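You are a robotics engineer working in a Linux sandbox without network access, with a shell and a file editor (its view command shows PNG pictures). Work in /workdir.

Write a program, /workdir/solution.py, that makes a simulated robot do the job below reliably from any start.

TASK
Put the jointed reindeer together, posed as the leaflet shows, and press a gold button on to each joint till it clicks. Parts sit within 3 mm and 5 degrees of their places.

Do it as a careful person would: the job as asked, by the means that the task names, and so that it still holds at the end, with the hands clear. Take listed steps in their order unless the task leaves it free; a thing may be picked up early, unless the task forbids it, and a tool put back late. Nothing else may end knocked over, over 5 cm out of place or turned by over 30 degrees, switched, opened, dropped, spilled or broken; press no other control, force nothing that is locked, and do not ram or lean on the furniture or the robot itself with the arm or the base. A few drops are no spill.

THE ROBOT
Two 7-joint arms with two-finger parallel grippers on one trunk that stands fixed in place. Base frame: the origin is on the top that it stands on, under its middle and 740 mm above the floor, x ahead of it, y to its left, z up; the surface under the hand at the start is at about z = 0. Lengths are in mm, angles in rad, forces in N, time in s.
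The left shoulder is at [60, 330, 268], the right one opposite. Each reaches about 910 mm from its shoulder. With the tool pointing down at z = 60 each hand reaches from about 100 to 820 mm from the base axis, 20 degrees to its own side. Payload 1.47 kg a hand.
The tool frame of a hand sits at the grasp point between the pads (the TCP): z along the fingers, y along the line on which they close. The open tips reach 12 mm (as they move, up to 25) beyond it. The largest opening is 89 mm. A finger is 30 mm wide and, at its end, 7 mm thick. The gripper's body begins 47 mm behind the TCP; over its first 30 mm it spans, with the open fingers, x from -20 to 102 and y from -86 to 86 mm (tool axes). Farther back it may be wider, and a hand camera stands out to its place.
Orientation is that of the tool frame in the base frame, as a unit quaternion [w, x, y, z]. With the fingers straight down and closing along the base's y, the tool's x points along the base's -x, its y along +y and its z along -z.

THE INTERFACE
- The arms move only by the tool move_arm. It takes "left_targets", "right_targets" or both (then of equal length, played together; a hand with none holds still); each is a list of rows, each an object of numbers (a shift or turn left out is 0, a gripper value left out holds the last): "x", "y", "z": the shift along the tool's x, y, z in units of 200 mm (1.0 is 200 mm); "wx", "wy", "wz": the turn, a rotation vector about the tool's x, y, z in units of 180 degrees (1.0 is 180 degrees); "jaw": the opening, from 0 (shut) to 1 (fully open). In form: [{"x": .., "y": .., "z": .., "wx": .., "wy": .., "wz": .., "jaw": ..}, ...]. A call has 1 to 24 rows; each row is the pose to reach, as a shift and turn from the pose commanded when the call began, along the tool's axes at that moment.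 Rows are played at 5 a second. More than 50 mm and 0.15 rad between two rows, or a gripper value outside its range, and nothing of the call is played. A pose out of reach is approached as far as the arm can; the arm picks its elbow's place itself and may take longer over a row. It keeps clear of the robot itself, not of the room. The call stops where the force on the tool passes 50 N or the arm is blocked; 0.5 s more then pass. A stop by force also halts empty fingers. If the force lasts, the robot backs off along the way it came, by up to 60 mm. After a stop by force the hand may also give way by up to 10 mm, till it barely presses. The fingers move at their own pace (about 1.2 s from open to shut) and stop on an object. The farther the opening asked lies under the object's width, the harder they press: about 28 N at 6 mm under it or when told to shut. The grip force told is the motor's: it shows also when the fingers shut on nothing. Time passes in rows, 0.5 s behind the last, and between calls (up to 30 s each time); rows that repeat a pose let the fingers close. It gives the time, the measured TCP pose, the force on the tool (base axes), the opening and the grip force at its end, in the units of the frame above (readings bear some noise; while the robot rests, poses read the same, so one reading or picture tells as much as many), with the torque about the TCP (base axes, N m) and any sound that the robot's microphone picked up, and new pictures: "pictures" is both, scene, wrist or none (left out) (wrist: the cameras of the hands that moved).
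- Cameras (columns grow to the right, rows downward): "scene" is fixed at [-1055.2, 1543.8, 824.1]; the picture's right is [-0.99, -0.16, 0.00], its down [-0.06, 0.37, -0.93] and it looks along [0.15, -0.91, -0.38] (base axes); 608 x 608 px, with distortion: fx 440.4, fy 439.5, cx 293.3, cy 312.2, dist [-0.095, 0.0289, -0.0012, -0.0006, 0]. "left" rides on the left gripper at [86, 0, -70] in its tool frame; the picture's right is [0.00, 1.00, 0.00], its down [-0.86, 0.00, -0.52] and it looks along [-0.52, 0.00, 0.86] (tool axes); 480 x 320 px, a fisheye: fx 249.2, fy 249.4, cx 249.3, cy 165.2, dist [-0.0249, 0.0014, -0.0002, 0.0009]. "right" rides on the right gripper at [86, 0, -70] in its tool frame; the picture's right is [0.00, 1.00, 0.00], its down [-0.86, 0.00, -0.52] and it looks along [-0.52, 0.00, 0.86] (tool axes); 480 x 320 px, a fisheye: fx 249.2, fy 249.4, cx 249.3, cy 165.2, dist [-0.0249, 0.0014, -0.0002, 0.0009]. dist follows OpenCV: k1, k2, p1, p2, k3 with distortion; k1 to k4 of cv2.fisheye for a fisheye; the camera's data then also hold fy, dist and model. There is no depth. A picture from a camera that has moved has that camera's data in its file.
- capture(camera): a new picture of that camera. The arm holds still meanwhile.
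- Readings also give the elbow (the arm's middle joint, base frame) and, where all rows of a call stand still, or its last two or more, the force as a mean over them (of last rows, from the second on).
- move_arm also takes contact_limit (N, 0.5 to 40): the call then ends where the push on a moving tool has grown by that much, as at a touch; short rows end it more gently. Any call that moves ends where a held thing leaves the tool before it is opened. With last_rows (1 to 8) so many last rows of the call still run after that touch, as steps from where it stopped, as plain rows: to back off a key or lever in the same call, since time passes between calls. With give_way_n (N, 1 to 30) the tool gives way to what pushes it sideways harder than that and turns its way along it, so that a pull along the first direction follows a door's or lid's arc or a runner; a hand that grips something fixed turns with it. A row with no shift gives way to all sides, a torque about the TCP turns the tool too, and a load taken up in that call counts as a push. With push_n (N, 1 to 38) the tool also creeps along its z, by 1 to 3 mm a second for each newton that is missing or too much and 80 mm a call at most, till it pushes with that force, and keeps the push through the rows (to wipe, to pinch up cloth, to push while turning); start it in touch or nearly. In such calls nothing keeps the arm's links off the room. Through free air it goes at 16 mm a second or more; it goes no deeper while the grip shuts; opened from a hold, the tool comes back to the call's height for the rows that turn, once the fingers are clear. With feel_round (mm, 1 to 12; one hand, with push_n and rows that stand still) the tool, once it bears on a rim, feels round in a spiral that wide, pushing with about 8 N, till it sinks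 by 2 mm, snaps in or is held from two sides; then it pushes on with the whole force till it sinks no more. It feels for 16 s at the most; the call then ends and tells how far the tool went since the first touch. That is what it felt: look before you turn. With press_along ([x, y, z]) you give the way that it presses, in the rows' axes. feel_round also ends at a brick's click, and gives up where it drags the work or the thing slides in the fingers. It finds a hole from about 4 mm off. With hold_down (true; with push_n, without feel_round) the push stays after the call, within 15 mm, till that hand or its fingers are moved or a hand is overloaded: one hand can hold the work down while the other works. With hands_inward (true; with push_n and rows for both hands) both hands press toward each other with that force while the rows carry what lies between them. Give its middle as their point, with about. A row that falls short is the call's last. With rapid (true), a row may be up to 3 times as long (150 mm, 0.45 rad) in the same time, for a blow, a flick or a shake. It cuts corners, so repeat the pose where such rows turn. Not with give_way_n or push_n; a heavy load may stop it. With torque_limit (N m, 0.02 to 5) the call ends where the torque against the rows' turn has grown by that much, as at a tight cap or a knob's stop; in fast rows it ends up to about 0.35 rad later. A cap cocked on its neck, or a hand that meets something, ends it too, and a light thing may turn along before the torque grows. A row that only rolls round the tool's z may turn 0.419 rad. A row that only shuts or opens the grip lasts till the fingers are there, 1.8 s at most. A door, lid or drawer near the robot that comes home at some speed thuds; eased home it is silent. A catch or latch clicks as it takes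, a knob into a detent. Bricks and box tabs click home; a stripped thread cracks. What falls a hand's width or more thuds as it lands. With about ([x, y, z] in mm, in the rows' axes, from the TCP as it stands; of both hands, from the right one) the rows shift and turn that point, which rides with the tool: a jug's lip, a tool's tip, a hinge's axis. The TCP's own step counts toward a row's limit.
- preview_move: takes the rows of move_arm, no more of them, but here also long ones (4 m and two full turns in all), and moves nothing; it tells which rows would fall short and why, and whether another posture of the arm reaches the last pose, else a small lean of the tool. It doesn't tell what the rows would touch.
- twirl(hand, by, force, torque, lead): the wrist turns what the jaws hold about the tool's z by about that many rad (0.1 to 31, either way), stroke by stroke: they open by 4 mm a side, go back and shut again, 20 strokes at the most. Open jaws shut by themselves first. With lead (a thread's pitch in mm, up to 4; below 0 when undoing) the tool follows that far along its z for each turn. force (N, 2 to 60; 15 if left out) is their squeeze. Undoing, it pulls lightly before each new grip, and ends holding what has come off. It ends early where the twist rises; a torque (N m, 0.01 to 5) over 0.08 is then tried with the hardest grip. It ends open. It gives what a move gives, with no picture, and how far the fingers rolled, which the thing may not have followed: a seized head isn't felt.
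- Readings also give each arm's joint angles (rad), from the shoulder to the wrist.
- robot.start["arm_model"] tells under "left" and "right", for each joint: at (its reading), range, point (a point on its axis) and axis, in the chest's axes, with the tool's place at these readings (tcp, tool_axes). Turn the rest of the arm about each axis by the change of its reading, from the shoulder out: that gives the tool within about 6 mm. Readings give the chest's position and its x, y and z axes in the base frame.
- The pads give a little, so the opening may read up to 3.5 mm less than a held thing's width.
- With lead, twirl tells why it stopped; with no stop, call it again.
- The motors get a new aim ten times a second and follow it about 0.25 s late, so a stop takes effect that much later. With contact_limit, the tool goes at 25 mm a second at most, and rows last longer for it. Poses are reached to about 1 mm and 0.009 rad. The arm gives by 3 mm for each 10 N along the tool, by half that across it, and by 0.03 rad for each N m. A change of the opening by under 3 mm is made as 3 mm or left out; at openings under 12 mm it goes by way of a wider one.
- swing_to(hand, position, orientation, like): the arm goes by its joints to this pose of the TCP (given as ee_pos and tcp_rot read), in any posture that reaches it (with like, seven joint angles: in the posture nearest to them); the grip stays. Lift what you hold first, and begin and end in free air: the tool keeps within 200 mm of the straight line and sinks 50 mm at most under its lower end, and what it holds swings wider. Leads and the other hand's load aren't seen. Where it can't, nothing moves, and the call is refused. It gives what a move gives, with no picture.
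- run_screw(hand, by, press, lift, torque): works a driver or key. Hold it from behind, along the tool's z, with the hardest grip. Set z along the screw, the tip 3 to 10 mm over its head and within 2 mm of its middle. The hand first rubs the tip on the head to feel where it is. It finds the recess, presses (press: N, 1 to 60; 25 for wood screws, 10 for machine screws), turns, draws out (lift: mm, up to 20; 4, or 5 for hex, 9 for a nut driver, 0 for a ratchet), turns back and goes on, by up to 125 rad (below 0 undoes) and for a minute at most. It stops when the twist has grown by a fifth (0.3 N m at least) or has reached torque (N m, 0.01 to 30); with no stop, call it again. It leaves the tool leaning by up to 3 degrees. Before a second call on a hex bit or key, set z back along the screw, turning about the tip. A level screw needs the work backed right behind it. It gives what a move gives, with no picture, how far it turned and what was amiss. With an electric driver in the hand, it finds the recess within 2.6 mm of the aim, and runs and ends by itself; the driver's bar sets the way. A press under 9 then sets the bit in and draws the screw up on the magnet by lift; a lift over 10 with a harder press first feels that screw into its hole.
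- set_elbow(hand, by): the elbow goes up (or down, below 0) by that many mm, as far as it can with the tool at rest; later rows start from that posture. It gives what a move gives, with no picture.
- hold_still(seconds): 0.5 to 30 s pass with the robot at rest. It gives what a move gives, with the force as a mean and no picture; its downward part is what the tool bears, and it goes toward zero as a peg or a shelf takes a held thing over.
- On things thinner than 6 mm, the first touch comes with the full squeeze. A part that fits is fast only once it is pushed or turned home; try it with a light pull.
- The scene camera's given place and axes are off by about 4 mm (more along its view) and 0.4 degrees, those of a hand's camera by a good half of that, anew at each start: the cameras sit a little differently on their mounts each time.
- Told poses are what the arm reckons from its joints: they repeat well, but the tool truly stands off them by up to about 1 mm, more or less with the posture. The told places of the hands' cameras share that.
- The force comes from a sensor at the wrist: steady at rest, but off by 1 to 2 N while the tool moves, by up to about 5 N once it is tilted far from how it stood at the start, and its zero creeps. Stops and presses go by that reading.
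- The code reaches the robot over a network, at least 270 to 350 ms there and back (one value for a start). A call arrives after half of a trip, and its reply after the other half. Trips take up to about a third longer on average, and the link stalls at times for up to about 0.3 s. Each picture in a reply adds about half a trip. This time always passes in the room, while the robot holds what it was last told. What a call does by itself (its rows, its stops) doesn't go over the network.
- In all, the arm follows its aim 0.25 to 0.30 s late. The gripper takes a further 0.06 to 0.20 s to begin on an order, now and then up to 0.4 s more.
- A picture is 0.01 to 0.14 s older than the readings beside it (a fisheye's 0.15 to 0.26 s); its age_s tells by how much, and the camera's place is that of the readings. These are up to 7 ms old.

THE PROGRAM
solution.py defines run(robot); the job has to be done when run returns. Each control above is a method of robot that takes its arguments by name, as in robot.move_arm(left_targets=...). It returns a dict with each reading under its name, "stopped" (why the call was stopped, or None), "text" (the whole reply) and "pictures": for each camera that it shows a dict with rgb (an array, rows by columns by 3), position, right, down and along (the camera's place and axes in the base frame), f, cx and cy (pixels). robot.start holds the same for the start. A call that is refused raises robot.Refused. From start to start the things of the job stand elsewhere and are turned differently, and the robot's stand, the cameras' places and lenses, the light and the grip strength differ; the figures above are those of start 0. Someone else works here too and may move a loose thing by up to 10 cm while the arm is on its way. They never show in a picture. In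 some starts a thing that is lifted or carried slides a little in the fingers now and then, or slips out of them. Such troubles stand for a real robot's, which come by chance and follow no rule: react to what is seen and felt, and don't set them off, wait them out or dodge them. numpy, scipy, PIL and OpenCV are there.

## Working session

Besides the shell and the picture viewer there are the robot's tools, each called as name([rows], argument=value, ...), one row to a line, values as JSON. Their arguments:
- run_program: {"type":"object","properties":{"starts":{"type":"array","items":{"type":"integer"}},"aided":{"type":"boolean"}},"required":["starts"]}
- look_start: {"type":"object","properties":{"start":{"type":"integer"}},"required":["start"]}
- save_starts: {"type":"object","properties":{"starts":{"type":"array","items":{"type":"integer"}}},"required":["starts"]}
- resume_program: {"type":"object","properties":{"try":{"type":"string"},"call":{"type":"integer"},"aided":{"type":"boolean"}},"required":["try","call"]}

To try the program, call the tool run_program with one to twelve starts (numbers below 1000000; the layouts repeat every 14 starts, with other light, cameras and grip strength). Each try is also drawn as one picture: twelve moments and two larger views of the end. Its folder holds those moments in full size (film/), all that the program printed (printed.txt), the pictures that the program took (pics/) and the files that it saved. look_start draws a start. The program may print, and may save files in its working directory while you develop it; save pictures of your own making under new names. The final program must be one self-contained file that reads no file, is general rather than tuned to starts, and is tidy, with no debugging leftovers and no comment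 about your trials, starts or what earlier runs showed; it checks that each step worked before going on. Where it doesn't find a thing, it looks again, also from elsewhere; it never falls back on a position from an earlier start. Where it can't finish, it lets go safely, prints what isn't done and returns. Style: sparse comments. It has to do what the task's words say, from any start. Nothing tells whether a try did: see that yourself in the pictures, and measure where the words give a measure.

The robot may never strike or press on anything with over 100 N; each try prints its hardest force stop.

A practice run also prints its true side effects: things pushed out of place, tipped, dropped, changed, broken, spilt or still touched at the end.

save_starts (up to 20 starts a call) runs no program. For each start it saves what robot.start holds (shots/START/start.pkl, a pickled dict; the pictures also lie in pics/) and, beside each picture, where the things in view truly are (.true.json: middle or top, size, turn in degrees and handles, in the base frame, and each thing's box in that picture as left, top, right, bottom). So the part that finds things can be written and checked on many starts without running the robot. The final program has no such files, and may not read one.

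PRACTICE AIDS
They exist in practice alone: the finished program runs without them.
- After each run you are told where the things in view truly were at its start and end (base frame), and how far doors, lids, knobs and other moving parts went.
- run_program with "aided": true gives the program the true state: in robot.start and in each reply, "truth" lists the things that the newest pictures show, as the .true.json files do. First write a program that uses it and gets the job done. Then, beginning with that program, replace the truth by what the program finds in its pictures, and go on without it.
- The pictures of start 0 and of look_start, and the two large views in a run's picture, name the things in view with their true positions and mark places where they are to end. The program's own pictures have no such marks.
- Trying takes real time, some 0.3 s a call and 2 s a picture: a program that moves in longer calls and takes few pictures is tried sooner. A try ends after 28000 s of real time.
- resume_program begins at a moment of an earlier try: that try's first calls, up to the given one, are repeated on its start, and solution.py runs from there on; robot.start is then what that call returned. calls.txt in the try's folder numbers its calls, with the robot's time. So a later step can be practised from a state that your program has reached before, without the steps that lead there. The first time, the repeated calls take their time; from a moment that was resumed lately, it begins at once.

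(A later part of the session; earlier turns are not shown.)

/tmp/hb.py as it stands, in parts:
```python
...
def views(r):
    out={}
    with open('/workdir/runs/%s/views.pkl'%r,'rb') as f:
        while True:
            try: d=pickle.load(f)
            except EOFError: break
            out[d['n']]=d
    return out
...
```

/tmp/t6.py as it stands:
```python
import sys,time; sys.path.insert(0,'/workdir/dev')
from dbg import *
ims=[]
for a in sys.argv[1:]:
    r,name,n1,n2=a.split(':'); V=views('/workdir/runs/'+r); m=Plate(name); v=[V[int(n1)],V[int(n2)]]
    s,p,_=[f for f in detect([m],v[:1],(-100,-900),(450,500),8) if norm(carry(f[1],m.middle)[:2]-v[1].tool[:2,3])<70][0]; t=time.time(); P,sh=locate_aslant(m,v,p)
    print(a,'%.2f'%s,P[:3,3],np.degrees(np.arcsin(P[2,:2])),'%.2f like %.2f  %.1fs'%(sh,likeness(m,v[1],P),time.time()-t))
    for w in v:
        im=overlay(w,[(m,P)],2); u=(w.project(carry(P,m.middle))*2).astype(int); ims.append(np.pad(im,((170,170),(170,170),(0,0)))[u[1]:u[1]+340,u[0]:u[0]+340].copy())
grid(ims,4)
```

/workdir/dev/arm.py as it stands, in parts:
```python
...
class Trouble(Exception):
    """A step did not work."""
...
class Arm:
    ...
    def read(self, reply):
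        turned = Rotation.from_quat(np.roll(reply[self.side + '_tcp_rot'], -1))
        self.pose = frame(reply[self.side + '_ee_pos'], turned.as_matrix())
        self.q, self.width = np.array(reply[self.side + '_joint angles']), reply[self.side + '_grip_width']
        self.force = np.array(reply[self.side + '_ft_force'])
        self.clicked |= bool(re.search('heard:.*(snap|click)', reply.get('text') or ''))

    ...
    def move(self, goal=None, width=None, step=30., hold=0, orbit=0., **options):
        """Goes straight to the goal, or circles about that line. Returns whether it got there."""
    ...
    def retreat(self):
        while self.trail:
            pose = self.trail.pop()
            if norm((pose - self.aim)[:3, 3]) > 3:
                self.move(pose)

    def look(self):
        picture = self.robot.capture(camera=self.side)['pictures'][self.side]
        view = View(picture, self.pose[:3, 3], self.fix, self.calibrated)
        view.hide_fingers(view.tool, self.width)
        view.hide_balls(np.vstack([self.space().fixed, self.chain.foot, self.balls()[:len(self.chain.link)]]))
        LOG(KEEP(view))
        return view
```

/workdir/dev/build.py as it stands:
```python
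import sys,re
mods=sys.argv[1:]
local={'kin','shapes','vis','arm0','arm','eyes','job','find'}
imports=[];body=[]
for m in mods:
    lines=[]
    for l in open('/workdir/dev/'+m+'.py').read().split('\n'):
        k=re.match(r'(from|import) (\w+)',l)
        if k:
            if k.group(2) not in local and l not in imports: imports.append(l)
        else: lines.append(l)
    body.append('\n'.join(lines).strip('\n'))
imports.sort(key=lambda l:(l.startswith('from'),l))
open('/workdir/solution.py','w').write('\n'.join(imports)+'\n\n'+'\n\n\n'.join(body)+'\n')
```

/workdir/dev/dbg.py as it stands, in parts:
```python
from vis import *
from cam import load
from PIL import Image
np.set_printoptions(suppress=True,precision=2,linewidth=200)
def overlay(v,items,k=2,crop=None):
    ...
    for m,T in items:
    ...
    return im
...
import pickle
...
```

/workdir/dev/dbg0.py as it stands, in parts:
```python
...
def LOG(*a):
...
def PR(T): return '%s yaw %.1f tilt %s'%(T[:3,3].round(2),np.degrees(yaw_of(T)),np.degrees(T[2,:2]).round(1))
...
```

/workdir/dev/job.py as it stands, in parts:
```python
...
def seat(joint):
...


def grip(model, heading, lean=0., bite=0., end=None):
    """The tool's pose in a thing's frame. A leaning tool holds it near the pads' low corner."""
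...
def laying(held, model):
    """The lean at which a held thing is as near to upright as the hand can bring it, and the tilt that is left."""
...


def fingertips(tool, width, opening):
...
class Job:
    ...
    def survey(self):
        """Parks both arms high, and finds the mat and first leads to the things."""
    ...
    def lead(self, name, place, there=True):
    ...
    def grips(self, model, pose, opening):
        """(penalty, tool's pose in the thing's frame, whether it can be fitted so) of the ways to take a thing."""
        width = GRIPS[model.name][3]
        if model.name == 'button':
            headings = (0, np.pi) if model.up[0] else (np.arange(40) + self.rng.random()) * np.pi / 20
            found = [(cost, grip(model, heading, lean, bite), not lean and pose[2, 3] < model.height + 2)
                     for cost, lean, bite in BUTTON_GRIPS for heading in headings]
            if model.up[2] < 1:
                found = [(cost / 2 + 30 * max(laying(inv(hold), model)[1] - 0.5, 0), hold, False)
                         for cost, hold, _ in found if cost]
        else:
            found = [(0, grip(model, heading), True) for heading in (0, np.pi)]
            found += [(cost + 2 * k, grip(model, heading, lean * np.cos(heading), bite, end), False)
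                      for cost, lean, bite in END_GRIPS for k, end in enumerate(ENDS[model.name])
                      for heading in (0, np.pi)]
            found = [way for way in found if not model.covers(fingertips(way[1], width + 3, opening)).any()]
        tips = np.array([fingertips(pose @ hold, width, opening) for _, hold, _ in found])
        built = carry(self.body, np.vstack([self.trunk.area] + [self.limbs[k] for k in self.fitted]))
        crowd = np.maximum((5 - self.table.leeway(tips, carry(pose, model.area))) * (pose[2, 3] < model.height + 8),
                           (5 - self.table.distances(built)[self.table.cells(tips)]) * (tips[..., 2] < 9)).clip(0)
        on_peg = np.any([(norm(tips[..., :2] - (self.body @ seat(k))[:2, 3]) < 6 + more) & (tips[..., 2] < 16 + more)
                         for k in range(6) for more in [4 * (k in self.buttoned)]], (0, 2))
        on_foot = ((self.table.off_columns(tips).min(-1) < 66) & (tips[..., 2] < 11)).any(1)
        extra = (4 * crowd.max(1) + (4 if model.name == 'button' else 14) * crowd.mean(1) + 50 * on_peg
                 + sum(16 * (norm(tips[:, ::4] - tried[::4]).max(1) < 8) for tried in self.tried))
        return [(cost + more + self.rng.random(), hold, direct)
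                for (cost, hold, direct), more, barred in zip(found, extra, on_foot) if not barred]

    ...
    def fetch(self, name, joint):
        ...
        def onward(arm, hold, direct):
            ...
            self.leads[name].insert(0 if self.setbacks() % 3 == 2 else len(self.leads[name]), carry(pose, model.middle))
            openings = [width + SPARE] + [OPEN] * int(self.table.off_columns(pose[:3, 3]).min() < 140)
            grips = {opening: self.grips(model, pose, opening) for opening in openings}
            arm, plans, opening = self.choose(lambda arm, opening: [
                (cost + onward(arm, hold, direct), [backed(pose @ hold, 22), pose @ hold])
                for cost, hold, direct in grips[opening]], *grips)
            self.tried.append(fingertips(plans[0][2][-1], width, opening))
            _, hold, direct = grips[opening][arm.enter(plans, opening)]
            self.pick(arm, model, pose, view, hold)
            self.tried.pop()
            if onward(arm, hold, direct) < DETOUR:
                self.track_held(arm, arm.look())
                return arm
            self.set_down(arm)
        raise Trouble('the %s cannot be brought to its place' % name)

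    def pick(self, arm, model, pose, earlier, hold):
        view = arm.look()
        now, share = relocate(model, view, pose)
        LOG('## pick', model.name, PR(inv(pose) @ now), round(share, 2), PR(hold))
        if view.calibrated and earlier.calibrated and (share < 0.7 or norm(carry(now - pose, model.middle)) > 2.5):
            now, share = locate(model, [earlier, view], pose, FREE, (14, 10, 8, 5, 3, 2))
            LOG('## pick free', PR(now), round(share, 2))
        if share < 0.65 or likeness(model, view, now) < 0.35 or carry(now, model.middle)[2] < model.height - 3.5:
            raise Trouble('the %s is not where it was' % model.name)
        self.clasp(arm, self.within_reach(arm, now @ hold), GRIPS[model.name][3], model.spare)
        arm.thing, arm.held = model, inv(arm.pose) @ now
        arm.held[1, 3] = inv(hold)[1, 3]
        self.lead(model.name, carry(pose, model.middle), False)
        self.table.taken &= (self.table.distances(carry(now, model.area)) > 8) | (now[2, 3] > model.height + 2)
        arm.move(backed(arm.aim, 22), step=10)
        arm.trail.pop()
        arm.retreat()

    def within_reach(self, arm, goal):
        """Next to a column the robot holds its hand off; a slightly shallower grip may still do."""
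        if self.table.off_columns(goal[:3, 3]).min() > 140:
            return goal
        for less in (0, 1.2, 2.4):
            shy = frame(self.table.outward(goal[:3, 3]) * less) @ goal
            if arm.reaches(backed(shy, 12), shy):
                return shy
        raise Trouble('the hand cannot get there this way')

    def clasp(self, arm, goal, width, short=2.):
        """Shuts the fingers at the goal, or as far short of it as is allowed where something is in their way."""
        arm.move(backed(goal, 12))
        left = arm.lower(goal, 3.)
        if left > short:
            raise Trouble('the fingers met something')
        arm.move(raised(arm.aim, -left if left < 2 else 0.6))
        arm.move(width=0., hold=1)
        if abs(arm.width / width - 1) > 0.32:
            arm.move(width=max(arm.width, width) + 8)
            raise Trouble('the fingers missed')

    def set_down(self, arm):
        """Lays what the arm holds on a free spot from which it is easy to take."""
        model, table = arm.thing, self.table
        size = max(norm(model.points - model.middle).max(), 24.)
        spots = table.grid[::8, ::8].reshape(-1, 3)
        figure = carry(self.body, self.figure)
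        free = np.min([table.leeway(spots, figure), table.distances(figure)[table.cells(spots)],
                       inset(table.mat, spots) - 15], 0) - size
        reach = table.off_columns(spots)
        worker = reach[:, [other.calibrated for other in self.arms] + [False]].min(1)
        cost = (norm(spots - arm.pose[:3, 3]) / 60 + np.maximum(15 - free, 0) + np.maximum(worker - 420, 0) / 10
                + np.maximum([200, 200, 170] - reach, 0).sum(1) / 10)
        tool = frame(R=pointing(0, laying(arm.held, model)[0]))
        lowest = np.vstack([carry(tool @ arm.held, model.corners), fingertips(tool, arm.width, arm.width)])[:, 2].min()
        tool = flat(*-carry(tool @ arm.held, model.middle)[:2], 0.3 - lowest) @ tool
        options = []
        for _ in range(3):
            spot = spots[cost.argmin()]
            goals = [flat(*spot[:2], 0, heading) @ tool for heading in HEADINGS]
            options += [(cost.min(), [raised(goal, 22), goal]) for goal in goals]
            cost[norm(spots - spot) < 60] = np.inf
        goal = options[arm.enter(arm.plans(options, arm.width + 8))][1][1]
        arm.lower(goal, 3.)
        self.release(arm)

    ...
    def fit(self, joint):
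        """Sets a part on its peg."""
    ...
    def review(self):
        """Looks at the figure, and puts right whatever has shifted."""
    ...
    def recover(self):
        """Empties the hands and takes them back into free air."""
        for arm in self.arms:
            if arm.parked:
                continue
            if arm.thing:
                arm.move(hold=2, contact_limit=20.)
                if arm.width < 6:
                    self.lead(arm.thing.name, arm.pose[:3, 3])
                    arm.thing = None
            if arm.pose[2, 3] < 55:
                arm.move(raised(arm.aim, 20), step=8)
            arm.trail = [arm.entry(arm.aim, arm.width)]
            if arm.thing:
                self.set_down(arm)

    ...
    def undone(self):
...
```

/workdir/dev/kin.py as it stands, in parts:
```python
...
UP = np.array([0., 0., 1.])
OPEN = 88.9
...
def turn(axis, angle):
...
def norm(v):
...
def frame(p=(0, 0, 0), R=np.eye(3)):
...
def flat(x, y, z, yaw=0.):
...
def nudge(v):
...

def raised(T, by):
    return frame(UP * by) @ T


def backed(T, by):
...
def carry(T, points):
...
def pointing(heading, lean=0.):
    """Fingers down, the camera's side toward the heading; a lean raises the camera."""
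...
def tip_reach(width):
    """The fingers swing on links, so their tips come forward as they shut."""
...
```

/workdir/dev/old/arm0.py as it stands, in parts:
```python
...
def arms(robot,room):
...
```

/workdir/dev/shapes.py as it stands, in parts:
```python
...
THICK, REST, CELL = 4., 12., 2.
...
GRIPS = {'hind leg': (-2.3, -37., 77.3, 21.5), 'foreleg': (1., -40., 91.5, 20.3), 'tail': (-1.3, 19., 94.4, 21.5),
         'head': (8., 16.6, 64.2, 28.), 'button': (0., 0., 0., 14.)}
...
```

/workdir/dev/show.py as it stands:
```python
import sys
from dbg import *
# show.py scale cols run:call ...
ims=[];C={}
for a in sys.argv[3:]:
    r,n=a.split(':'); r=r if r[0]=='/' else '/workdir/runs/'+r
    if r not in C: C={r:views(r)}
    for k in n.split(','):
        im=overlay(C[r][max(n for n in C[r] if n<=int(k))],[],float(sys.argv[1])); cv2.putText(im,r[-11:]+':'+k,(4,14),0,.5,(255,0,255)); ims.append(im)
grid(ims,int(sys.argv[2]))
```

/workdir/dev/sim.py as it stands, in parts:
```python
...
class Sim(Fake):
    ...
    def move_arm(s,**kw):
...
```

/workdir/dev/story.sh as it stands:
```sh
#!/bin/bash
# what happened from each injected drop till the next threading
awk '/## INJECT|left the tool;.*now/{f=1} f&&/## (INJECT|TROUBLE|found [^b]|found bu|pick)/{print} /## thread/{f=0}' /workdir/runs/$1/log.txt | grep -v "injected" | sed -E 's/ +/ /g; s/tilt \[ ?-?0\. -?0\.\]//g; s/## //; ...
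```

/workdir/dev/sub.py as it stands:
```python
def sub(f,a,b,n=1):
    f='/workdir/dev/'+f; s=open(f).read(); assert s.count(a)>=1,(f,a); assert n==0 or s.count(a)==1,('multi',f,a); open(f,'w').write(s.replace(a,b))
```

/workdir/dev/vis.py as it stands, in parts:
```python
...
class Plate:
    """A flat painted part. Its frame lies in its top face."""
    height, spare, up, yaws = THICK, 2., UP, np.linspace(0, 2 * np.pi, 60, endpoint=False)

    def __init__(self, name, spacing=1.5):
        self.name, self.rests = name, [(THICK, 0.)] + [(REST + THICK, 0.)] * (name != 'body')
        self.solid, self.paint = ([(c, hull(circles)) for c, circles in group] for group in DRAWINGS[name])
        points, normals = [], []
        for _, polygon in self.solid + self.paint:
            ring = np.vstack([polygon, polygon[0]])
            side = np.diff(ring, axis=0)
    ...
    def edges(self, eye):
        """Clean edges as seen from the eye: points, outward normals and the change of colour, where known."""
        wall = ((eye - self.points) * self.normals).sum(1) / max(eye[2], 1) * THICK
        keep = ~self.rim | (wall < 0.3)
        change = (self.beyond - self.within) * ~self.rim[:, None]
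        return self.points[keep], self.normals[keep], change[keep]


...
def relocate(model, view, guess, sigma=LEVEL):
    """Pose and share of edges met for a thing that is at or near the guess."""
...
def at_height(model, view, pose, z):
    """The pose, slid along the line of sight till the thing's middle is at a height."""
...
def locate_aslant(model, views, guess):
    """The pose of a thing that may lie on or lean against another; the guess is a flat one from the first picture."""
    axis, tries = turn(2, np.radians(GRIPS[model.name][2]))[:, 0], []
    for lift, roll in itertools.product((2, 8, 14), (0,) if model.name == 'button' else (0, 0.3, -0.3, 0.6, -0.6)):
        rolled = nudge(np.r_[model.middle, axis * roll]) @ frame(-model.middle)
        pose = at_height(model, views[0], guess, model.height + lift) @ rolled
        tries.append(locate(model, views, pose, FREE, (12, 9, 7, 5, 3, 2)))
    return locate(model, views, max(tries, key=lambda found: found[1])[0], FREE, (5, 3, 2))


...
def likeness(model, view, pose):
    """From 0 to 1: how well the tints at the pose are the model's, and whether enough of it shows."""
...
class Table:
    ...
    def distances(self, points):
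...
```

View /tmp/m.png

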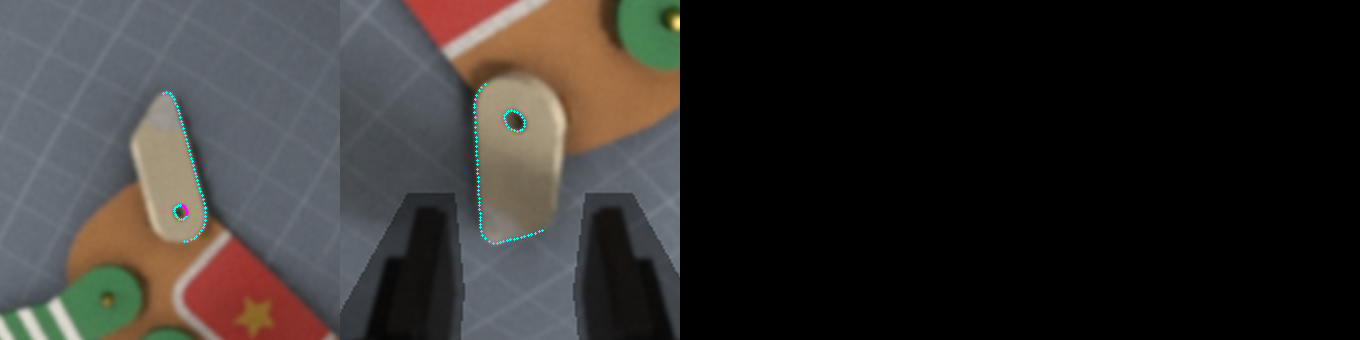

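```bash
cd /workdir/dev; cat > /tmp/ed.py <<'EOF'
import sys; sys.path.insert(0,'/workdir/dev')
from sub import sub
sub('vis.py','''        wall = ((eye - self.points) * self.normals).sum(1) / max(eye[2], 1) * THICK
        keep = ~self.rim | (wall < 0.3)
        change = (self.beyond - self.within) * ~self.rim[:, None]
        return self.points[keep], self.normals[keep], change[keep]
''','''        wall = self.rim & (((eye - self.points) * self.normals).sum(1) * THICK > 0.3 * max(eye[2], 1))
        keep = ~wall | self.all_round
        change = (self.beyond - self.within) * ~self.rim[:, None]
        return (self.points - UP * THICK * wall[:, None])[keep], self.normals[keep], change[keep]
''')
sub('vis.py','height, spare, up, yaws = THICK, 2., UP,','height, spare, up, all_round, yaws = THICK, 2., UP, False,')
sub('vis.py','''    axis, tries = turn(2, np.radians(GRIPS[model.name][2]))[:, 0], []
''','''    model, axis, tries = copy.copy(model), turn(2, np.radians(GRIPS[model.name][2]))[:, 0], []
    model.all_round = True
''')
sub('vis.py','''        rolled = nudge(np.r_[model.middle, axis * roll]) @ frame(-model.middle)
        pose = at_height(model, views[0], guess, model.height + lift) @ rolled
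''','''        pose = at_height(model, views[0], guess, model.height + lift) @ about(model.middle, axis * roll)
''')
sub('kin.py','''def raised(T''','''def about(point, spin):
    return nudge(np.r_[point, spin]) @ frame(-point)


def raised(T''')
s=open('job.py').read(); a=s.index('    def pick(self'); b=s.index('    def within_reach')
s=s[:a]+'''    def pick(self, arm, model, pose, earlier, hold):
        """Takes a thing up. Returns whether it sits squarely in the fingers."""
        view, width = arm.look(), GRIPS[model.name][3]
        now, share = relocate(model, view, pose)
        LOG('## pick', model.name, PR(inv(pose) @ now), round(share, 2), PR(hold))
        if view.calibrated and earlier.calibrated and (share < 0.7 or norm(carry(now - pose, model.middle)) > 2.5):
            now, share = locate_aslant(model, [earlier, view], pose)
            LOG('## pick free', PR(now), round(share, 2))
        if share < 0.65 or likeness(model, view, now) < 0.35 or carry(now, model.middle)[2] < model.height - 3.5:
            raise Trouble('the %s is not where it was' % model.name)
        goal, square = now @ hold, now[2, 2] > 0.995
        tips, roll = carry(goal, UP * tip_reach(width)), np.arcsin(goal[2, 1])
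        if not square:  # level fingers reach down past its low edge
            goal = about(tips, np.cross(now[:3, 2], UP)) @ goal
            goal = raised(goal, -min(width / 2 * abs(roll) + 3, fingertips(goal, width, width)[:, 2].min() - 0.6))
        self.clasp(arm, self.within_reach(arm, goal), width, model.spare + 3 * (not square), abs(roll) > 0.15)
        if arm.width < 0.6 * width:  # squeezed up on edge
            now = about(tips, goal[:3, 0] * (roll - np.sign(roll) * np.pi / 2)) @ now
        arm.thing, arm.held = model, inv(arm.pose) @ now
        if square:
            arm.held[1, 3] = inv(hold)[1, 3]
        self.lead(model.name, carry(pose, model.middle), False)
        self.table.taken &= (self.table.distances(carry(now, model.area)) > 8) | (now[2, 3] > model.height + 2)
        arm.move(backed(arm.aim, 22), step=10)
        arm.trail.pop()
        arm.retreat()
        return square

'''+s[b:]
open('job.py','w').write(s)
sub('job.py','''            self.pick(arm, model, pose, view, hold)
            self.tried.pop()
            if onward(''','''            square = self.pick(arm, model, pose, view, hold)
            self.tried.pop()
            if square and onward(''')
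sub('job.py','def clasp(self, arm, goal, width, short=2.):','def clasp(self, arm, goal, width, short=2., on_edge=False):')
sub('job.py','if abs(arm.width / width - 1) > 0.32:','if not (2 if on_edge else 0.68 * width) < arm.width < 1.32 * width:')
sub('job.py','if arm.width < 6:','if arm.width < 2:')
sub('job.py','''        tool = frame(R=pointing(0, laying(arm.held, model)[0]))
        lowest = np.vstack([carry(tool @ arm.held, model.corners), fingertips(tool, arm.width, arm.width)])[:, 2].min()
        tool = flat(*-carry(tool @ arm.held, model.middle)[:2], 0.3 - lowest) @ tool
''','''        roll = 0.35 * (arm.held[1, :3] @ model.up) ** 3
        tool = frame(R=pointing(0, laying(arm.held, model)[0] * (abs(roll) < 0.15)) @ turn(0, -roll))
        low = np.vstack([carry(tool @ arm.held, model.corners), fingertips(tool, arm.width, arm.width + 7)])
        tool = flat(*-carry(tool @ arm.held, model.middle)[:2], 0.3 - low[:, 2].min()) @ tool
''')
sub('job.py','''        on_peg = np.any([(norm(tips[..., :2] - (self.body @ seat(k))[:2, 3]) < 6 + more) & (tips[..., 2] < 16 + more)
''','''        span = np.hstack([tips, [fingertips(pose @ hold, 0, width - 14) for _, hold, _ in found]])
        on_peg = np.any([(norm(span[..., :2] - (self.body @ seat(k))[:2, 3]) < 6 + more) & (span[..., 2] < 16 + more)
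''')
EOF
python3 /tmp/ed.py; python3 /tmp/t6.py 033_start197:tail:219:225; cat > /tmp/t7.py <<'EOF'
import sys,builtins; sys.path.insert(0,'/workdir/dev'); builtins.LOG=lambda *a:0
from job import *
np.set_printoptions(precision=2,suppress=True)
m=Plate('tail'); width=21.5
for r in (.5,-.5):
  for h in (0,np.pi):
    now=flat(0,0,12,.4)@about(m.middle,np.array([0,r,0])); goal=now@grip(m,h); tips,roll=carry(goal,UP*tip_reach(width)),np.arcsin(goal[2,1])
    goal=about(tips,np.cross(now[:3,2],UP))@goal; n2=about(tips, goal[:3, 0] * (roll - np.sign(roll) * np.pi / 2)) @ now
    held=inv(goal)@n2; ro=.35*(held[1,:3]@UP)**3; tool=frame(R=pointing(0)@turn(0,-ro)); print(now[:3,2],goal[:3,2],n2[:3,2],(tool@held)[:3,2])
EOF
python3 /tmp/t7.py; cat > e16.py <<'EOF'
from job import *
def plates_only(self):
    if self.table is None:
        self.survey()
    self.review()
    for joint in range(6):
        if joint not in self.fitted:
            self.fit(joint)
    self.review()
Job.work = plates_only
def RESUME(job):
    robot = job.arms[0].robot
    rng, thread, seen = np.random.default_rng(int(abs(robot.start['pictures']['left']['f']) * 1000)), job.thread, collections.Counter()
    def dropped(arm, *a):
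        key = len(job.undone()); seen[key] += 1
        if seen[key] > 1 + (arm.thing.name == 'tail'):
            return thread(arm, *a)
        job.failures[key] = -1
        arm.move(flat(*rng.normal(size=2) * 4, rng.uniform(0, 25)) @ arm.aim)
        robot.move_arm(**{arm.side + '_targets': [{'jaw': (arm.width + 6) / OPEN}] * 3})
        arm.move(raised(arm.aim, 15)); arm.move(width=0., hold=2)
        LOG('## INJECT', arm.thing.name, arm.pose[:3, 3])
        raise Trouble('injected')
    job.thread = dropped
EOF
python3 build.py kin shapes vis arm dbg0 job e16
```

```text
033_start197:tail:219:225 0.80 [ 138.83 -142.4    13.42] [-26.7   -7.58] 0.95 like 0.99  0.3s
[0.44 0.19 0.88] [-0.02 -0.01 -1.  ] [ 0.9   0.43 -0.  ] [-0.04 -0.93  0.36]
[0.44 0.19 0.88] [-0.02 -0.01 -1.  ] [ 0.9   0.43 -0.  ] [0.04 0.93 0.36]
[-0.44 -0.19  0.88] [ 0.02  0.01 -1.  ] [-0.9  -0.43 -0.  ] [0.04 0.93 0.36]
[-0.44 -0.19  0.88] [ 0.02  0.01 -1.  ] [-0.9  -0.43 -0.  ] [-0.04 -0.93  0.36]
```

run_program(starts=[197,10,9], aided=true)

```text
start 197: the program ran to its end; ended at 1220 s after 640 calls; force stops 0; side effects: none; picture: runs/034_start197/film.png
truly, at the start (base frame, mm): reindeer body middle [144.0, -75.0, 7.0], turned 93.0 degrees; reindeer hind leg middle [215.0, -455.0, 14.0], turned 91.0 degrees; reindeer hind leg middle [213.0, -341.0, 14.0], turned 91.0 degrees; reindeer foreleg middle [214.0, -397.0, 14.0], turned 91.0 degrees; reindeer foreleg middle [212.0, -283.0, 14.0], turned 91.0 degrees; reindeer tail middle [231.0, 81.0, 14.0], turned 91.0 degrees; reindeer head middle [214.0, 177.0, 14.0], turned 91.0 degrees; snap button middle [288.0, 18.0, 5.0], turned 99.0 degrees; snap button middle [288.0, -201.0, 5.0], turned 69.0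 degrees; snap button middle [312.0, 105.0, 5.0], turned 107.0 degrees; snap button middle [331.0, -169.0, 5.0], turned 91.0 degrees; snap button middle [368.0, 130.0, 5.0], turned 87.0 degrees; snap button middle [372.0, -349.0, 5.0], turned 56.0 degrees; ribbed rest middle [218.0, 137.0, 6.0], turned -179.0 degrees; ribbed rest middle [214.0, -369.0, 6.0], turned -179.0 degrees
truly, at the end (base frame, mm): reindeer body middle [144.0, -35.0, 7.0], turned 66.0 degrees; reindeer hind leg middle [189.0, -80.0, 5.0], turned 65.0 degrees; reindeer hind leg middle [164.0, -122.0, 5.0], turned 44.0 degrees; reindeer foreleg middle [315.0, -73.0, 10.0], turned 180.0 degrees; reindeer foreleg middle [209.0, -37.0, 5.0], turned 65.0 degrees; reindeer tail middle [231.0, 81.0, 14.0], turned 91.0 degrees; reindeer head middle [214.0, 177.0, 14.0], turned 91.0 degrees; snap button middle [288.0, 18.0, 5.0], turned 99.0 degrees; snap button middle [288.0, -201.0, 5.0], turned 69.0 degrees; snap button middle [312.0, 105.0, 5.0], turned 107.0 degrees; snap button middle [331.0, -169.0, 5.0], turned 91.0 degrees; snap button middle [368.0, 130.0, 5.0], turned 87.0 degrees; snap button middle [372.0, -349.0, 5.0], turned 56.0 degrees; ribbed rest middle [214.0, -369.0, 6.0], turned -179.0 degrees; ribbed rest middle [218.0, 137.0, 6.0], turned -179.0 degrees
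truly, parts that move: red mailer right inner wall turns from 90 (shut) to 0 (open) degrees: 0 at the start, 0 to 0 on the way, 0 at the end; red mailer right wall top turns from 90 (shut) to 0 (open) degrees: 0 at the start, 0 to 0 on the way, 0 at the end; red mailer right outer wall turns from 90 (shut) to 0 (open) degrees: -0 at the start, -0 to -0 on the way, -0 at the end; red mailer right front ear turns from 90 (shut) to 0 (open) degrees: -0 at the start, -0 to -0 on the way, -0 at the end; red mailer right back ear turns from 90 (shut) to 0 (open) degrees: 0 at the start, 0 to 0 on the way, 0 at the end; red mailer right lid wing turns from 90 (shut) to 0 (open) degrees: 0 at the start, 0 to 0 on the way, 0 at the end
Trying again: injected
Trying again: injected
Trying again: the hind leg is not where it was
Trying again: injected
Trying again: injected
Trying again: no loose foreleg is to be seen
Trying again: no loose foreleg is to be seen
Trying again: no loose foreleg is to be seen
Trying again: no loose foreleg is to be seen
Not done: foreleg, tail, head, button on the hind leg, button on the hind leg, button on the foreleg, button on the foreleg, button on the tail, button on the head

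start 10: the program ran to its end; ended at 1051 s after 586 calls; force stops 0; side effects: none; picture: runs/034_start10/film.png
truly, at the start (base frame, mm): reindeer body middle [192.0, -23.0, 7.0], turned -91.0 degrees; reindeer hind leg middle [305.0, 335.0, 14.0], turned -109.0 degrees; reindeer hind leg middle [267.0, 228.0, 14.0], turned -109.0 degrees; reindeer foreleg middle [285.0, 281.0, 14.0], turned -109.0 degrees; reindeer foreleg middle [247.0, 174.0, 14.0], turned -109.0 degrees; reindeer tail middle [204.0, -204.0, 14.0], turned -85.0 degrees; reindeer head middle [228.0, -298.0, 14.0], turned -85.0 degrees; snap button middle [32.0, -131.0, 5.0], turned -70.0 degrees; snap button middle [164.0, 278.0, 5.0], turned -112.0 degrees; snap button middle [47.0, -176.0, 5.0], turned -73.0 degrees; snap button middle [140.0, 242.0, 5.0], turned -115.0 degrees; snap button middle [75.0, -222.0, 5.0], turned -99.0 degrees; snap button middle [27.0, 210.0, 5.0], turned -115.0 degrees; leaflet middle [506.0, -10.0, 131.0], turned -90.0 degrees; ribbed rest middle [221.0, -258.0, 6.0], turned 5.0 degrees; ribbed rest middle [276.0, 255.0, 6.0], turned -19.0 degrees
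truly, at the end (base frame, mm): reindeer body middle [298.0, -59.0, 7.0], turned -105.0 degrees; reindeer hind leg middle [246.0, -23.0, 5.0], turned -104.0 degrees; reindeer hind leg middle [264.0, 24.0, 5.0], turned -125.0 degrees; reindeer foreleg middle [226.0, -118.0, 5.0], turned -81.0 degrees; reindeer foreleg middle [233.0, -68.0, 5.0], turned -104.0 degrees; reindeer tail middle [346.0, 10.0, 6.0], turned -55.0 degrees; reindeer head middle [326.0, -162.0, 4.0], turned -115.0 degrees; snap button middle [32.0, -131.0, 5.0], turned -70.0 degrees; snap button middle [164.0, 278.0, 5.0], turned -112.0 degrees; snap button middle [47.0, -176.0, 5.0], turned -73.0 degrees; snap button middle [140.0, 242.0, 5.0], turned -115.0 degrees; snap button middle [75.0, -222.0, 5.0], turned -99.0 degrees; snap button middle [27.0, 210.0, 5.0], turned -115.0 degrees; ribbed rest middle [276.0, 255.0, 6.0], turned -19.0 degrees; ribbed rest middle [221.0, -259.0, 6.0], turned 5.0 degrees; leaflet middle [506.0, -10.0, 131.0], turned -90.0 degrees
Trying again: injected
Trying again: injected
Trying again: injected
Trying again: injected
Trying again: injected
Trying again: injected
Trying again: injected
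The reindeer is finished.

start 9: the program ran to its end; ended at 1126 s after 590 calls; force stops 0; side effects: none; picture: runs/034_start9/film.png
truly, at the start (base frame, mm): reindeer body middle [212.0, -362.0, 7.0], turned -119.0 degrees; reindeer hind leg middle [140.0, -7.0, 14.0], turned -75.0 degrees; reindeer hind leg middle [170.0, -117.0, 14.0], turned -75.0 degrees; reindeer foreleg middle [154.0, -63.0, 14.0], turned -75.0 degrees; reindeer foreleg middle [185.0, -173.0, 14.0], turned -75.0 degrees; reindeer tail middle [191.0, -579.0, 14.0], turned -75.0 degrees; reindeer head middle [231.0, -668.0, 14.0], turned -75.0 degrees; snap button middle [-6.0, -467.0, 5.0], turned -128.0 degrees; snap button middle [-15.0, -194.0, 5.0], turned -75.0 degrees; snap button middle [80.0, -656.0, 5.0], turned -76.0 degrees; snap button middle [-7.0, -605.0, 5.0], turned -102.0 degrees; ribbed rest middle [217.0, -630.0, 6.0], turned 15.0 degrees; leaflet middle [509.0, -341.0, 131.0], turned -85.0 degrees
truly, at the end (base frame, mm): reindeer body middle [267.0, -443.0, 7.0], turned -99.0 degrees; reindeer hind leg middle [212.0, -412.0, 5.0], turned -100.0 degrees; reindeer hind leg middle [226.0, -363.0, 5.0], turned -122.0 degrees; reindeer foreleg middle [204.0, -458.0, 5.0], turned -99.0 degrees; reindeer foreleg middle [202.0, -510.0, 5.0], turned -74.0 degrees; reindeer tail middle [308.0, -370.0, 6.0], turned -50.0 degrees; reindeer head middle [307.0, -543.0, 4.0], turned -109.0 degrees; snap button middle [-15.0, -194.0, 5.0], turned -75.0 degrees; snap button middle [57.0, -220.0, 5.0], turned -66.0 degrees; snap button middle [33.0, -175.0, 5.0], turned -122.0 degrees; leaflet middle [509.0, -341.0, 131.0], turned -85.0 degrees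; gift tag bundle middle [237.0, 375.0, 11.0], turned -86.0 degrees; red mailer right lid wing middle [253.0, 494.0, 1.0], turned to 0.0 degrees (shut 90.0, open 0.0); red mailer right back ear middle [172.0, 483.0, 1.0], turned to 0.0 degrees (shut 90.0, open 0.0); red mailer right inner wall middle [95.0, 425.0, 1.0], turned to 0.0 degrees (shut 90.0, open 0.0); red mailer right wall top middle [95.0, 452.0, 1.0], turned to 0.0 degrees (shut 90.0, open 0.0)
truly, parts that move: red mailer right back ear turns from 90 (shut) to 0 (open) degrees: 0 at the start, 0 to 0 on the way, 0 at the end; red mailer right inner wall turns from 90 (shut) to 0 (open) degrees: 0 at the start, 0 to 0 on the way, 0 at the end; red mailer right wall top turns from 90 (shut) to 0 (open) degrees: 0 at the start, 0 to 0 on the way, 0 at the end; red mailer right lid wing turns from 90 (shut) to 0 (open) degrees: 0 at the start, 0 to 0 on the way, 0 at the end; red mailer right outer wall turns from 90 (shut) to 0 (open) degrees: -0 at the start, -0 to -0 on the way, -0 at the end; red mailer tuck flap turns from 90 (shut) to 0 (open) degrees: -0 at the start, -0 to -0 on the way, -0 at the end
Trying again: injected
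Trying again: injected
Trying again: injected
Trying again: injected
Trying again: injected
Trying again: injected
Trying again: injected
The reindeer is finished.
```

```bash
cd /workdir/runs; for r in 034*; do echo == $r; bash ../dev/story.sh $r | sed -E 's/(pick [thf][aeio].*) \[[^]]*\] yaw [-0-9.]+ (tilt .*)?$/\1/' | cut -d' ' -f2- | cut -c1-80| head -45; done
```

```text
== 034_start10
91 INJECT hind leg [166.8 56.6 74.2]
147 found hind leg 0.9 [295.4 -1.5 4. ] yaw -121.2  [0. 0. 1.]
151 pick hind leg [-1.1 -2.4 -0. ] yaw 0.8  0.7
151 pick free [295.2 -1.5 9.4 ] yaw -121.3 tilt [0.4 3.3] 0.9
191 INJECT hind leg [254.6 -28. 73. ]
198 found hind leg 0.6 [293.4 -38.8 16. ] yaw -103.9  [0. 0. 1.]
202 pick hind leg [-0.0 0.0 -0. ] yaw 0.9  0.3
202 pick free [292.8 -38.9 19.0] yaw -104.3 tilt [0.4 9.7] 0.9
217 found hind leg 0.9 [155.6 55.4 4. ] yaw -167.5  [0. 0. 1.]
221 pick hind leg [-0.0 -0.0 -0. ] yaw 0.1  0.9
258 INJECT foreleg [234. -66. 66.6]
265 found foreleg 0.6 [274.6 -74.1 4. ] yaw -103.8  [0. 0. 1.]
269 pick foreleg [0.8 -6.9 0. ] yaw -1.1  0.4
269 pick free [273.9 -74.3 17.6] yaw -104.3 tilt [0.4 8.8] 0.9
284 found foreleg 0.9 [147.9 53.1 4. ] yaw 179.0  [0. 0. 1.]
288 pick foreleg [0.1 0.0 -0. ] yaw -0.1  1.0
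328 INJECT foreleg [221.1 -122.3 77.7]
335 found foreleg 0.7 [263.6 -113.9 4. ] yaw -81.3  [0. 0. 1.]
339 pick foreleg [-0.2 -7.0 0. ] yaw 0.3  0.4
339 pick free [263.0 -114.0 17.7] yaw -81.2 tilt [0.1 8.5] 0.9
354 found foreleg 0.9 [167. 58.8 4. ] yaw -151.1  [0. 0. 1.]
358 pick foreleg [0.0 0.1 -0. ] yaw -0.1  1.0
407 INJECT tail [343.8 12.5 80.4]
414 found tail 0.7 [323.9 3.3 4. ] yaw -50.4  [0. 0. 1.]
420 pick tail [0.3 0.3 -0. ] yaw -0.8  0.5
420 pick free [325.0 4.7 14.1] yaw -43.7 tilt [24.9 -13.4] 0.8
436 found tail 0.9 [302.3 61.4 4. ] yaw -31.7  [0. 0. 1.]
440 pick tail [0.2 0.0 0. ] yaw -0.1  1.0
453 INJECT tail [346.5 5.8 68. ]
460 found tail 0.7 [332. -6.9 16. ] yaw -51.9  [0. 0. 1.]
464 pick tail [0.0 0.8 -0. ] yaw 0.6  0.6
464 pick free [332.7 -6.9 16.9] yaw -57.2 tilt [-15.1 -14.9] 1.0
479 found tail 0.9 [297.2 64.4 4. ] yaw -33.8  [0. 0. 1.]
483 pick tail [0.3 -0.3 -0. ] yaw -0.1  1.0
530 INJECT head [314.9 -133.5 60.4]
537 found head 0.7 [301.8 -120.1 4. ] yaw -113.2  [0. 0. 1.]
541 pick head [3.3 4.0 0. ] yaw 1.2  0.3
541 pick free [302.5 -119.6 17.5] yaw -114.2 tilt [-5.1 -6.6] 0.9
556 found head 0.9 [149.1 135.2 4. ] yaw -154.2  [0. 0. 1.]
560 pick head [0.1 -0.4 -0. ] yaw -0.1  1.0
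== 034_start197
90 INJECT hind leg [212.3 -171.5 73.5]
152 found hind leg 0.8 [137.6 -94.8 4. ] yaw 36.8  [0. 0. 1.]
156 pick hind leg [-0.6 -1.7 -0. ] yaw 0.1  0.7
204 INJECT hind leg [194.4 -84.3 72.7]
212 found hind leg 0.6 [157.9 -67.1 4. ] yaw 68.9  [0. 0. 1.]
216 pick hind leg [-8.1 4.3 0. ] yaw -2.3  0.1
216 pick free [158.6 -66.8 15.7] yaw 68.4 tilt [0.9 7.9] 0.5
216 TROUBLE the hind leg is not where it was
227 found hind leg 0.8 [207.4 -125.0 4. ] yaw 67.3  [0. 0. 1.]
231 pick hind leg [-0.2 0.4 -0. ] yaw 0.1  0.9
275 INJECT foreleg [208.1 -32.4 66.1]
283 found foreleg 0.6 [169.1 -17.0 16. ] yaw 66.5  [0. 0. 1.]
288 pick foreleg [-0.0 -0.0 -0. ] yaw -0.1  0.4
288 pick free [169.5 -17.2 19.0] yaw 66.4 tilt [-0.4 9.4] 0.9
303 found foreleg 0.8 [354.2 -87.7 4. ] yaw -92.1  [0. 0. 1.]
307 pick foreleg [-0.0 0.1 -0. ] yaw -0.1  1.0
352 INJECT foreleg [217.7 10.4 76.7]
414 TROUBLE no loose foreleg is to be seen
475 TROUBLE no loose foreleg is to be seen
489 found foreleg 0.4 [175.4 3.3 4. ] yaw 93.7  [0. 0. 1.]
494 pick foreleg [-0.3 2.5 -0. ] yaw 0.4  0.4
494 pick free [175.7 2.2 14.6 ] yaw 90.9 tilt [30.9 4.3] 0.8
573 TROUBLE no loose foreleg is to be seen
635 TROUBLE no loose foreleg is to be seen
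== 034_start9
72 INJECT hind leg [273.4 -291.5 74.5]
112 found hind leg 0.7 [256.4 -382.2 4. ] yaw -163.4  [0. 0. 1.]
118 pick hind leg [-1.9 -6.2 0. ] yaw 0.9  0.4
118 pick free [255.6 -381.9 16.6 ] yaw -164.0 tilt [0.6 8.2] 0.9
133 found hind leg 0.9 [276.1 -275.1 4. ] yaw 162.3  [0. 0. 1.]
138 pick hind leg [-0.3 0.3 -0. ] yaw 0.0  1.0
184 INJECT hind leg [222.1 -416.2 73. ]
192 found hind leg 0.6 [261.7 -424.6 16. ] yaw -100.1  [0. 0. 1.]
196 pick hind leg [0.0 -0.6 -0. ] yaw -0.2  0.3
196 pick free [261.1 -424.7 20.3] yaw -100.6 tilt [0.6 10.1] 0.9
211 found hind leg 0.9 [260.5 -322.8 4. ] yaw 162.3  [0. 0. 1.]
216 pick hind leg [0.1 -0.1 -0. ] yaw 0.0  0.9
260 INJECT foreleg [205.2 -455.6 66.6]
268 found foreleg 0.7 [246.5 -459.5 4. ] yaw -97.5  [0. 0. 1.]
272 pick foreleg [1.2 -7.3 0. ] yaw -1.1  0.4
272 pick free [245.9 -460.2 18.3] yaw -98.1 tilt [0.6 8.9] 0.9
287 found foreleg 0.9 [113.8 -547.5 4. ] yaw -121.1  [0. 0. 1.]
292 pick foreleg [0.3 -0.2 -0. ] yaw -0.0  1.0
336 INJECT foreleg [197. -514. 77.]
344 found foreleg 0.7 [237.4 -499.8 4. ] yaw -74.0  [0. 0. 1.]
349 pick foreleg [0.0 -6.4 0. ] yaw -0.5  0.4
349 pick free [236.9 -500.4 16.7] yaw -74.6 tilt [0.5 8.2] 0.9
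364 found foreleg 0.9 [114.5 -509.0 4. ] yaw -61.3  [0. 0. 1.]
369 pick foreleg [0.0 -0.5 -0. ] yaw -0.1  1.0
406 INJECT tail [306. -366.6 81.1]
414 found tail 0.7 [287.8 -377.9 4. ] yaw -44.8  [0. 0. 1.]
418 pick tail [1.4 -0.2 -0. ] yaw 1.0  0.4
418 pick free [288.8 -377.1 14.6] yaw -37.5 tilt [23.9 -13.7] 0.9
433 found tail 0.9 [299.2 -318.4 4. ] yaw -31.8  [0. 0. 1.]
437 pick tail [0.1 0.0 0. ] yaw -0.1  1.0
450 INJECT tail [308.6 -374.4 68.4]
457 found tail 0.7 [295.9 -387.6 16. ] yaw -45.9  [0. 0. 1.]
461 pick tail [-0.1 0.9 -0. ] yaw 0.8  0.5
461 pick free [296.4 -387.6 17.9] yaw -51.8 tilt [-16. -15.4] 0.9
476 found tail 0.9 [293.7 -315.4 4. ] yaw -34.5  [0. 0. 1.]
480 pick tail [0.0 -0.2 -0. ] yaw -0.2  1.0
524 INJECT head [292.3 -515.3 61. ]
532 found head 0.7 [277.5 -504.5 4. ] yaw -107.1  [0. 0. 1.]
536 pick head [0.8 -0.7 0. ] yaw 0.6  0.3
536 pick free [278.1 -503.7 17.9] yaw -108.2 tilt [-4.9 -6.6] 0.9
555 found head 0.9 [250.3 -324.8 4. ] yaw -4.0  [0. 0. 1.]
560 pick head [0.1 0.0 -0. ] yaw -0.0  1.0
```

```bash
cd /workdir; awk '$2>=494&&$2<=510' runs/034_start197/log.txt | grep -v swing | cut -c6-100; awk '$2>352&&$2<490&&/seen foreleg 0\.[3-9]/' runs/034_start197/log.txt | cut -c6-80; python3 dev/show.py 1 3 034_start197:361,494,515
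```

```text
 494 look
 494 ## pick foreleg [-0.36  2.56 -0.  ] yaw 0.4 tilt [0. 0.] 0.41 [  1.   -40.    21.59] yaw 9
 494 ## pick free [175.7    2.27  14.6 ] yaw 90.9 tilt [30.9  4.3] 0.81
 495 right move [215.4   6.3  38.2] err [-0.5 -0.1  0.1] f [ 0.2 -0.1 -0.1] w 33.1 clr 31 time:
 496 right move [215.3   6.7  26.2] err [-0.   0.3  0.2] f [ 0.3  0.  -0.1] w 33.1 clr 29 time:
 497 right move [215.3   6.7  25.9] err [-0.1  0.2  0.6] f [ 0.1  0.1 -0.2] w 33.1 clr 29 time:
 498 right move [215.3   6.7  25.9] err [-0.1  0.2  0.6] f [ 0.4 -0.1 -0.1] w 19.1 clr 29 time:
 499 right move [215.4   6.   47.9] err [-0.1  0.2  0.2] f [ 0.2  0.  -0.2] w 19.1 clr 34 time:
 500 right move [235.3   6.9  61.5] err [ 0.6 -0.5  0.4] f [ 0.1 -0.4 -0.3] w 19.1 clr 57 time:
 500 plans [(12.6, 24), (12.8, 24), (12.9, 24), (13.3, 24)]
 502 right move [315.7 -74.6  49.2] err [0.4 0.1 0.2] f [ 0.1 -0.1 -0.4] w 4.1 clr 95 time: 948
 503 right move [315.7 -74.6  27.2] err [0.  0.3 7. ] f [-0.1 -0.5  0. ] w 4.1 clr 94 time: 951
 504 right move [315.7 -74.6  34.2] err [ 0.1  0.4 -0.1] f [ 0.1 -0.2 -0.1] w 10.7 clr 94 time:
 505 right move [315.7 -74.6  56.2] err [ 0.5  0.7 -0.2] f [ 0.1  0.1 -0.3] w 10.7 clr 95 time:
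 506 right move [315.7 -74.6  62.9] err [-0.2  0.3 -0.6] f [ 0.  -0.2 -0.4] w 10.7 clr 95 time:
 506 plans [(1.9, 48), (1.9, 48), (2.3, 48), (2.4, 48)]
 508 right move [377.4 -71.6 105.7] err [0.4 0.  0. ] f [ 0.  -0.3 -0.4] w 69.9 clr 111 time: 9
 509 look
 509 plans [(0.5, 48), (0.9, 48), (1.2, 48), (1.3, 48)]
 359    seen foreleg 0.84 [171.62 -21.65   4.  ] yaw 66.5 tilt [-0.  0.] [0
 359    seen foreleg 0.49 [176.53   3.28   4.  ] yaw 93.5 tilt [ 0. -0.] [0
 362    seen foreleg 0.83 [172.23 -21.79   4.  ] yaw 66.3 tilt [0. 0.] [0. 
 362    seen foreleg 0.43 [177.63   0.86   4.  ] yaw 93.8 tilt [ 0. -0.] [0
 365    seen foreleg 0.69 [177.33 -18.21  16.  ] yaw 66.9 tilt [ 0. -0.] [0
 365    seen foreleg 0.39 [178.52   1.9   16.  ] yaw 95.6 tilt [0. 0.] [0. 
 368    seen foreleg 0.57 [171.24 -22.12   4.  ] yaw 66.2 tilt [0. 0.] [0. 
 368    seen foreleg 0.48 [281.09 -68.59   4.  ] yaw -113.9 tilt [-0. -0.] 
 371    seen foreleg 0.86 [172.53 -18.08   4.  ] yaw 64.5 tilt [0. 0.] [0. 
 371    seen foreleg 0.74 [177.66  14.22   4.  ] yaw 89.6 tilt [ 0. -0.] [0
 378    seen foreleg 0.72 [178.14 -25.18  16.  ] yaw 65.4 tilt [-0. -0.] [0
 394    seen foreleg 0.64 [175.83 -14.9    4.  ] yaw 61.3 tilt [0. 0.] [0. 
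 423    seen foreleg 0.8 [171.72 -21.05   4.  ] yaw 66.4 tilt [-0.  0.] [0.
 423    seen foreleg 0.42 [177.16   1.78   4.  ] yaw 93.8 tilt [ 0. -0.] [0
 426    seen foreleg 0.77 [173.64 -17.63   4.  ] yaw 63.8 tilt [ 0. -0.] [0
 426    seen foreleg 0.73 [178.77  14.78   4.  ] yaw 89.1 tilt [ 0. -0.] [0
 426    seen foreleg 0.5 [281. -70.   4.] yaw -117.6 tilt [-0. -0.] [0. 0. 
 429    seen foreleg 0.85 [171.35 -21.44   4.  ] yaw 66.7 tilt [0. 0.] [0. 
 429    seen foreleg 0.42 [176.26   1.32   4.  ] yaw 95.5 tilt [ 0. -0.] [0
 436    seen foreleg 0.72 [170.64 -22.03   4.  ] yaw 67.1 tilt [-0.  0.] [0
 436    seen foreleg 0.39 [179.19   1.44  16.  ] yaw 95.6 tilt [0. 0.] [0. 
 439    seen foreleg 0.81 [171.3  -23.72   4.  ] yaw 67.1 tilt [0. 0.] [0. 
 439    seen foreleg 0.33 [131.59  -3.83  16.  ] yaw 72.9 tilt [0. 0.] [0. 
 445    seen foreleg 0.63 [172.62 -24.04   4.  ] yaw 66.5 tilt [-0.  0.] [0
 482    seen foreleg 0.83 [171.84 -21.08   4.  ] yaw 66.3 tilt [-0.  0.] [0
 482    seen foreleg 0.43 [177.11   1.83   4.  ] yaw 93.8 tilt [ 0. -0.] [0
 485    seen foreleg 0.82 [172.58 -17.77   4.  ] yaw 64.5 tilt [0. 0.] [0. 
 485    seen foreleg 0.68 [175.65   4.22  16.  ] yaw 89.8 tilt [0. 0.] [0. 
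 489    seen foreleg 0.85 [170.67 -21.44   4.  ] yaw 66.6 tilt [0. 0.] [0. 
 489    seen foreleg 0.47 [175.42   3.3    4.  ] yaw 93.7 tilt [ 0. -0.] [0
```

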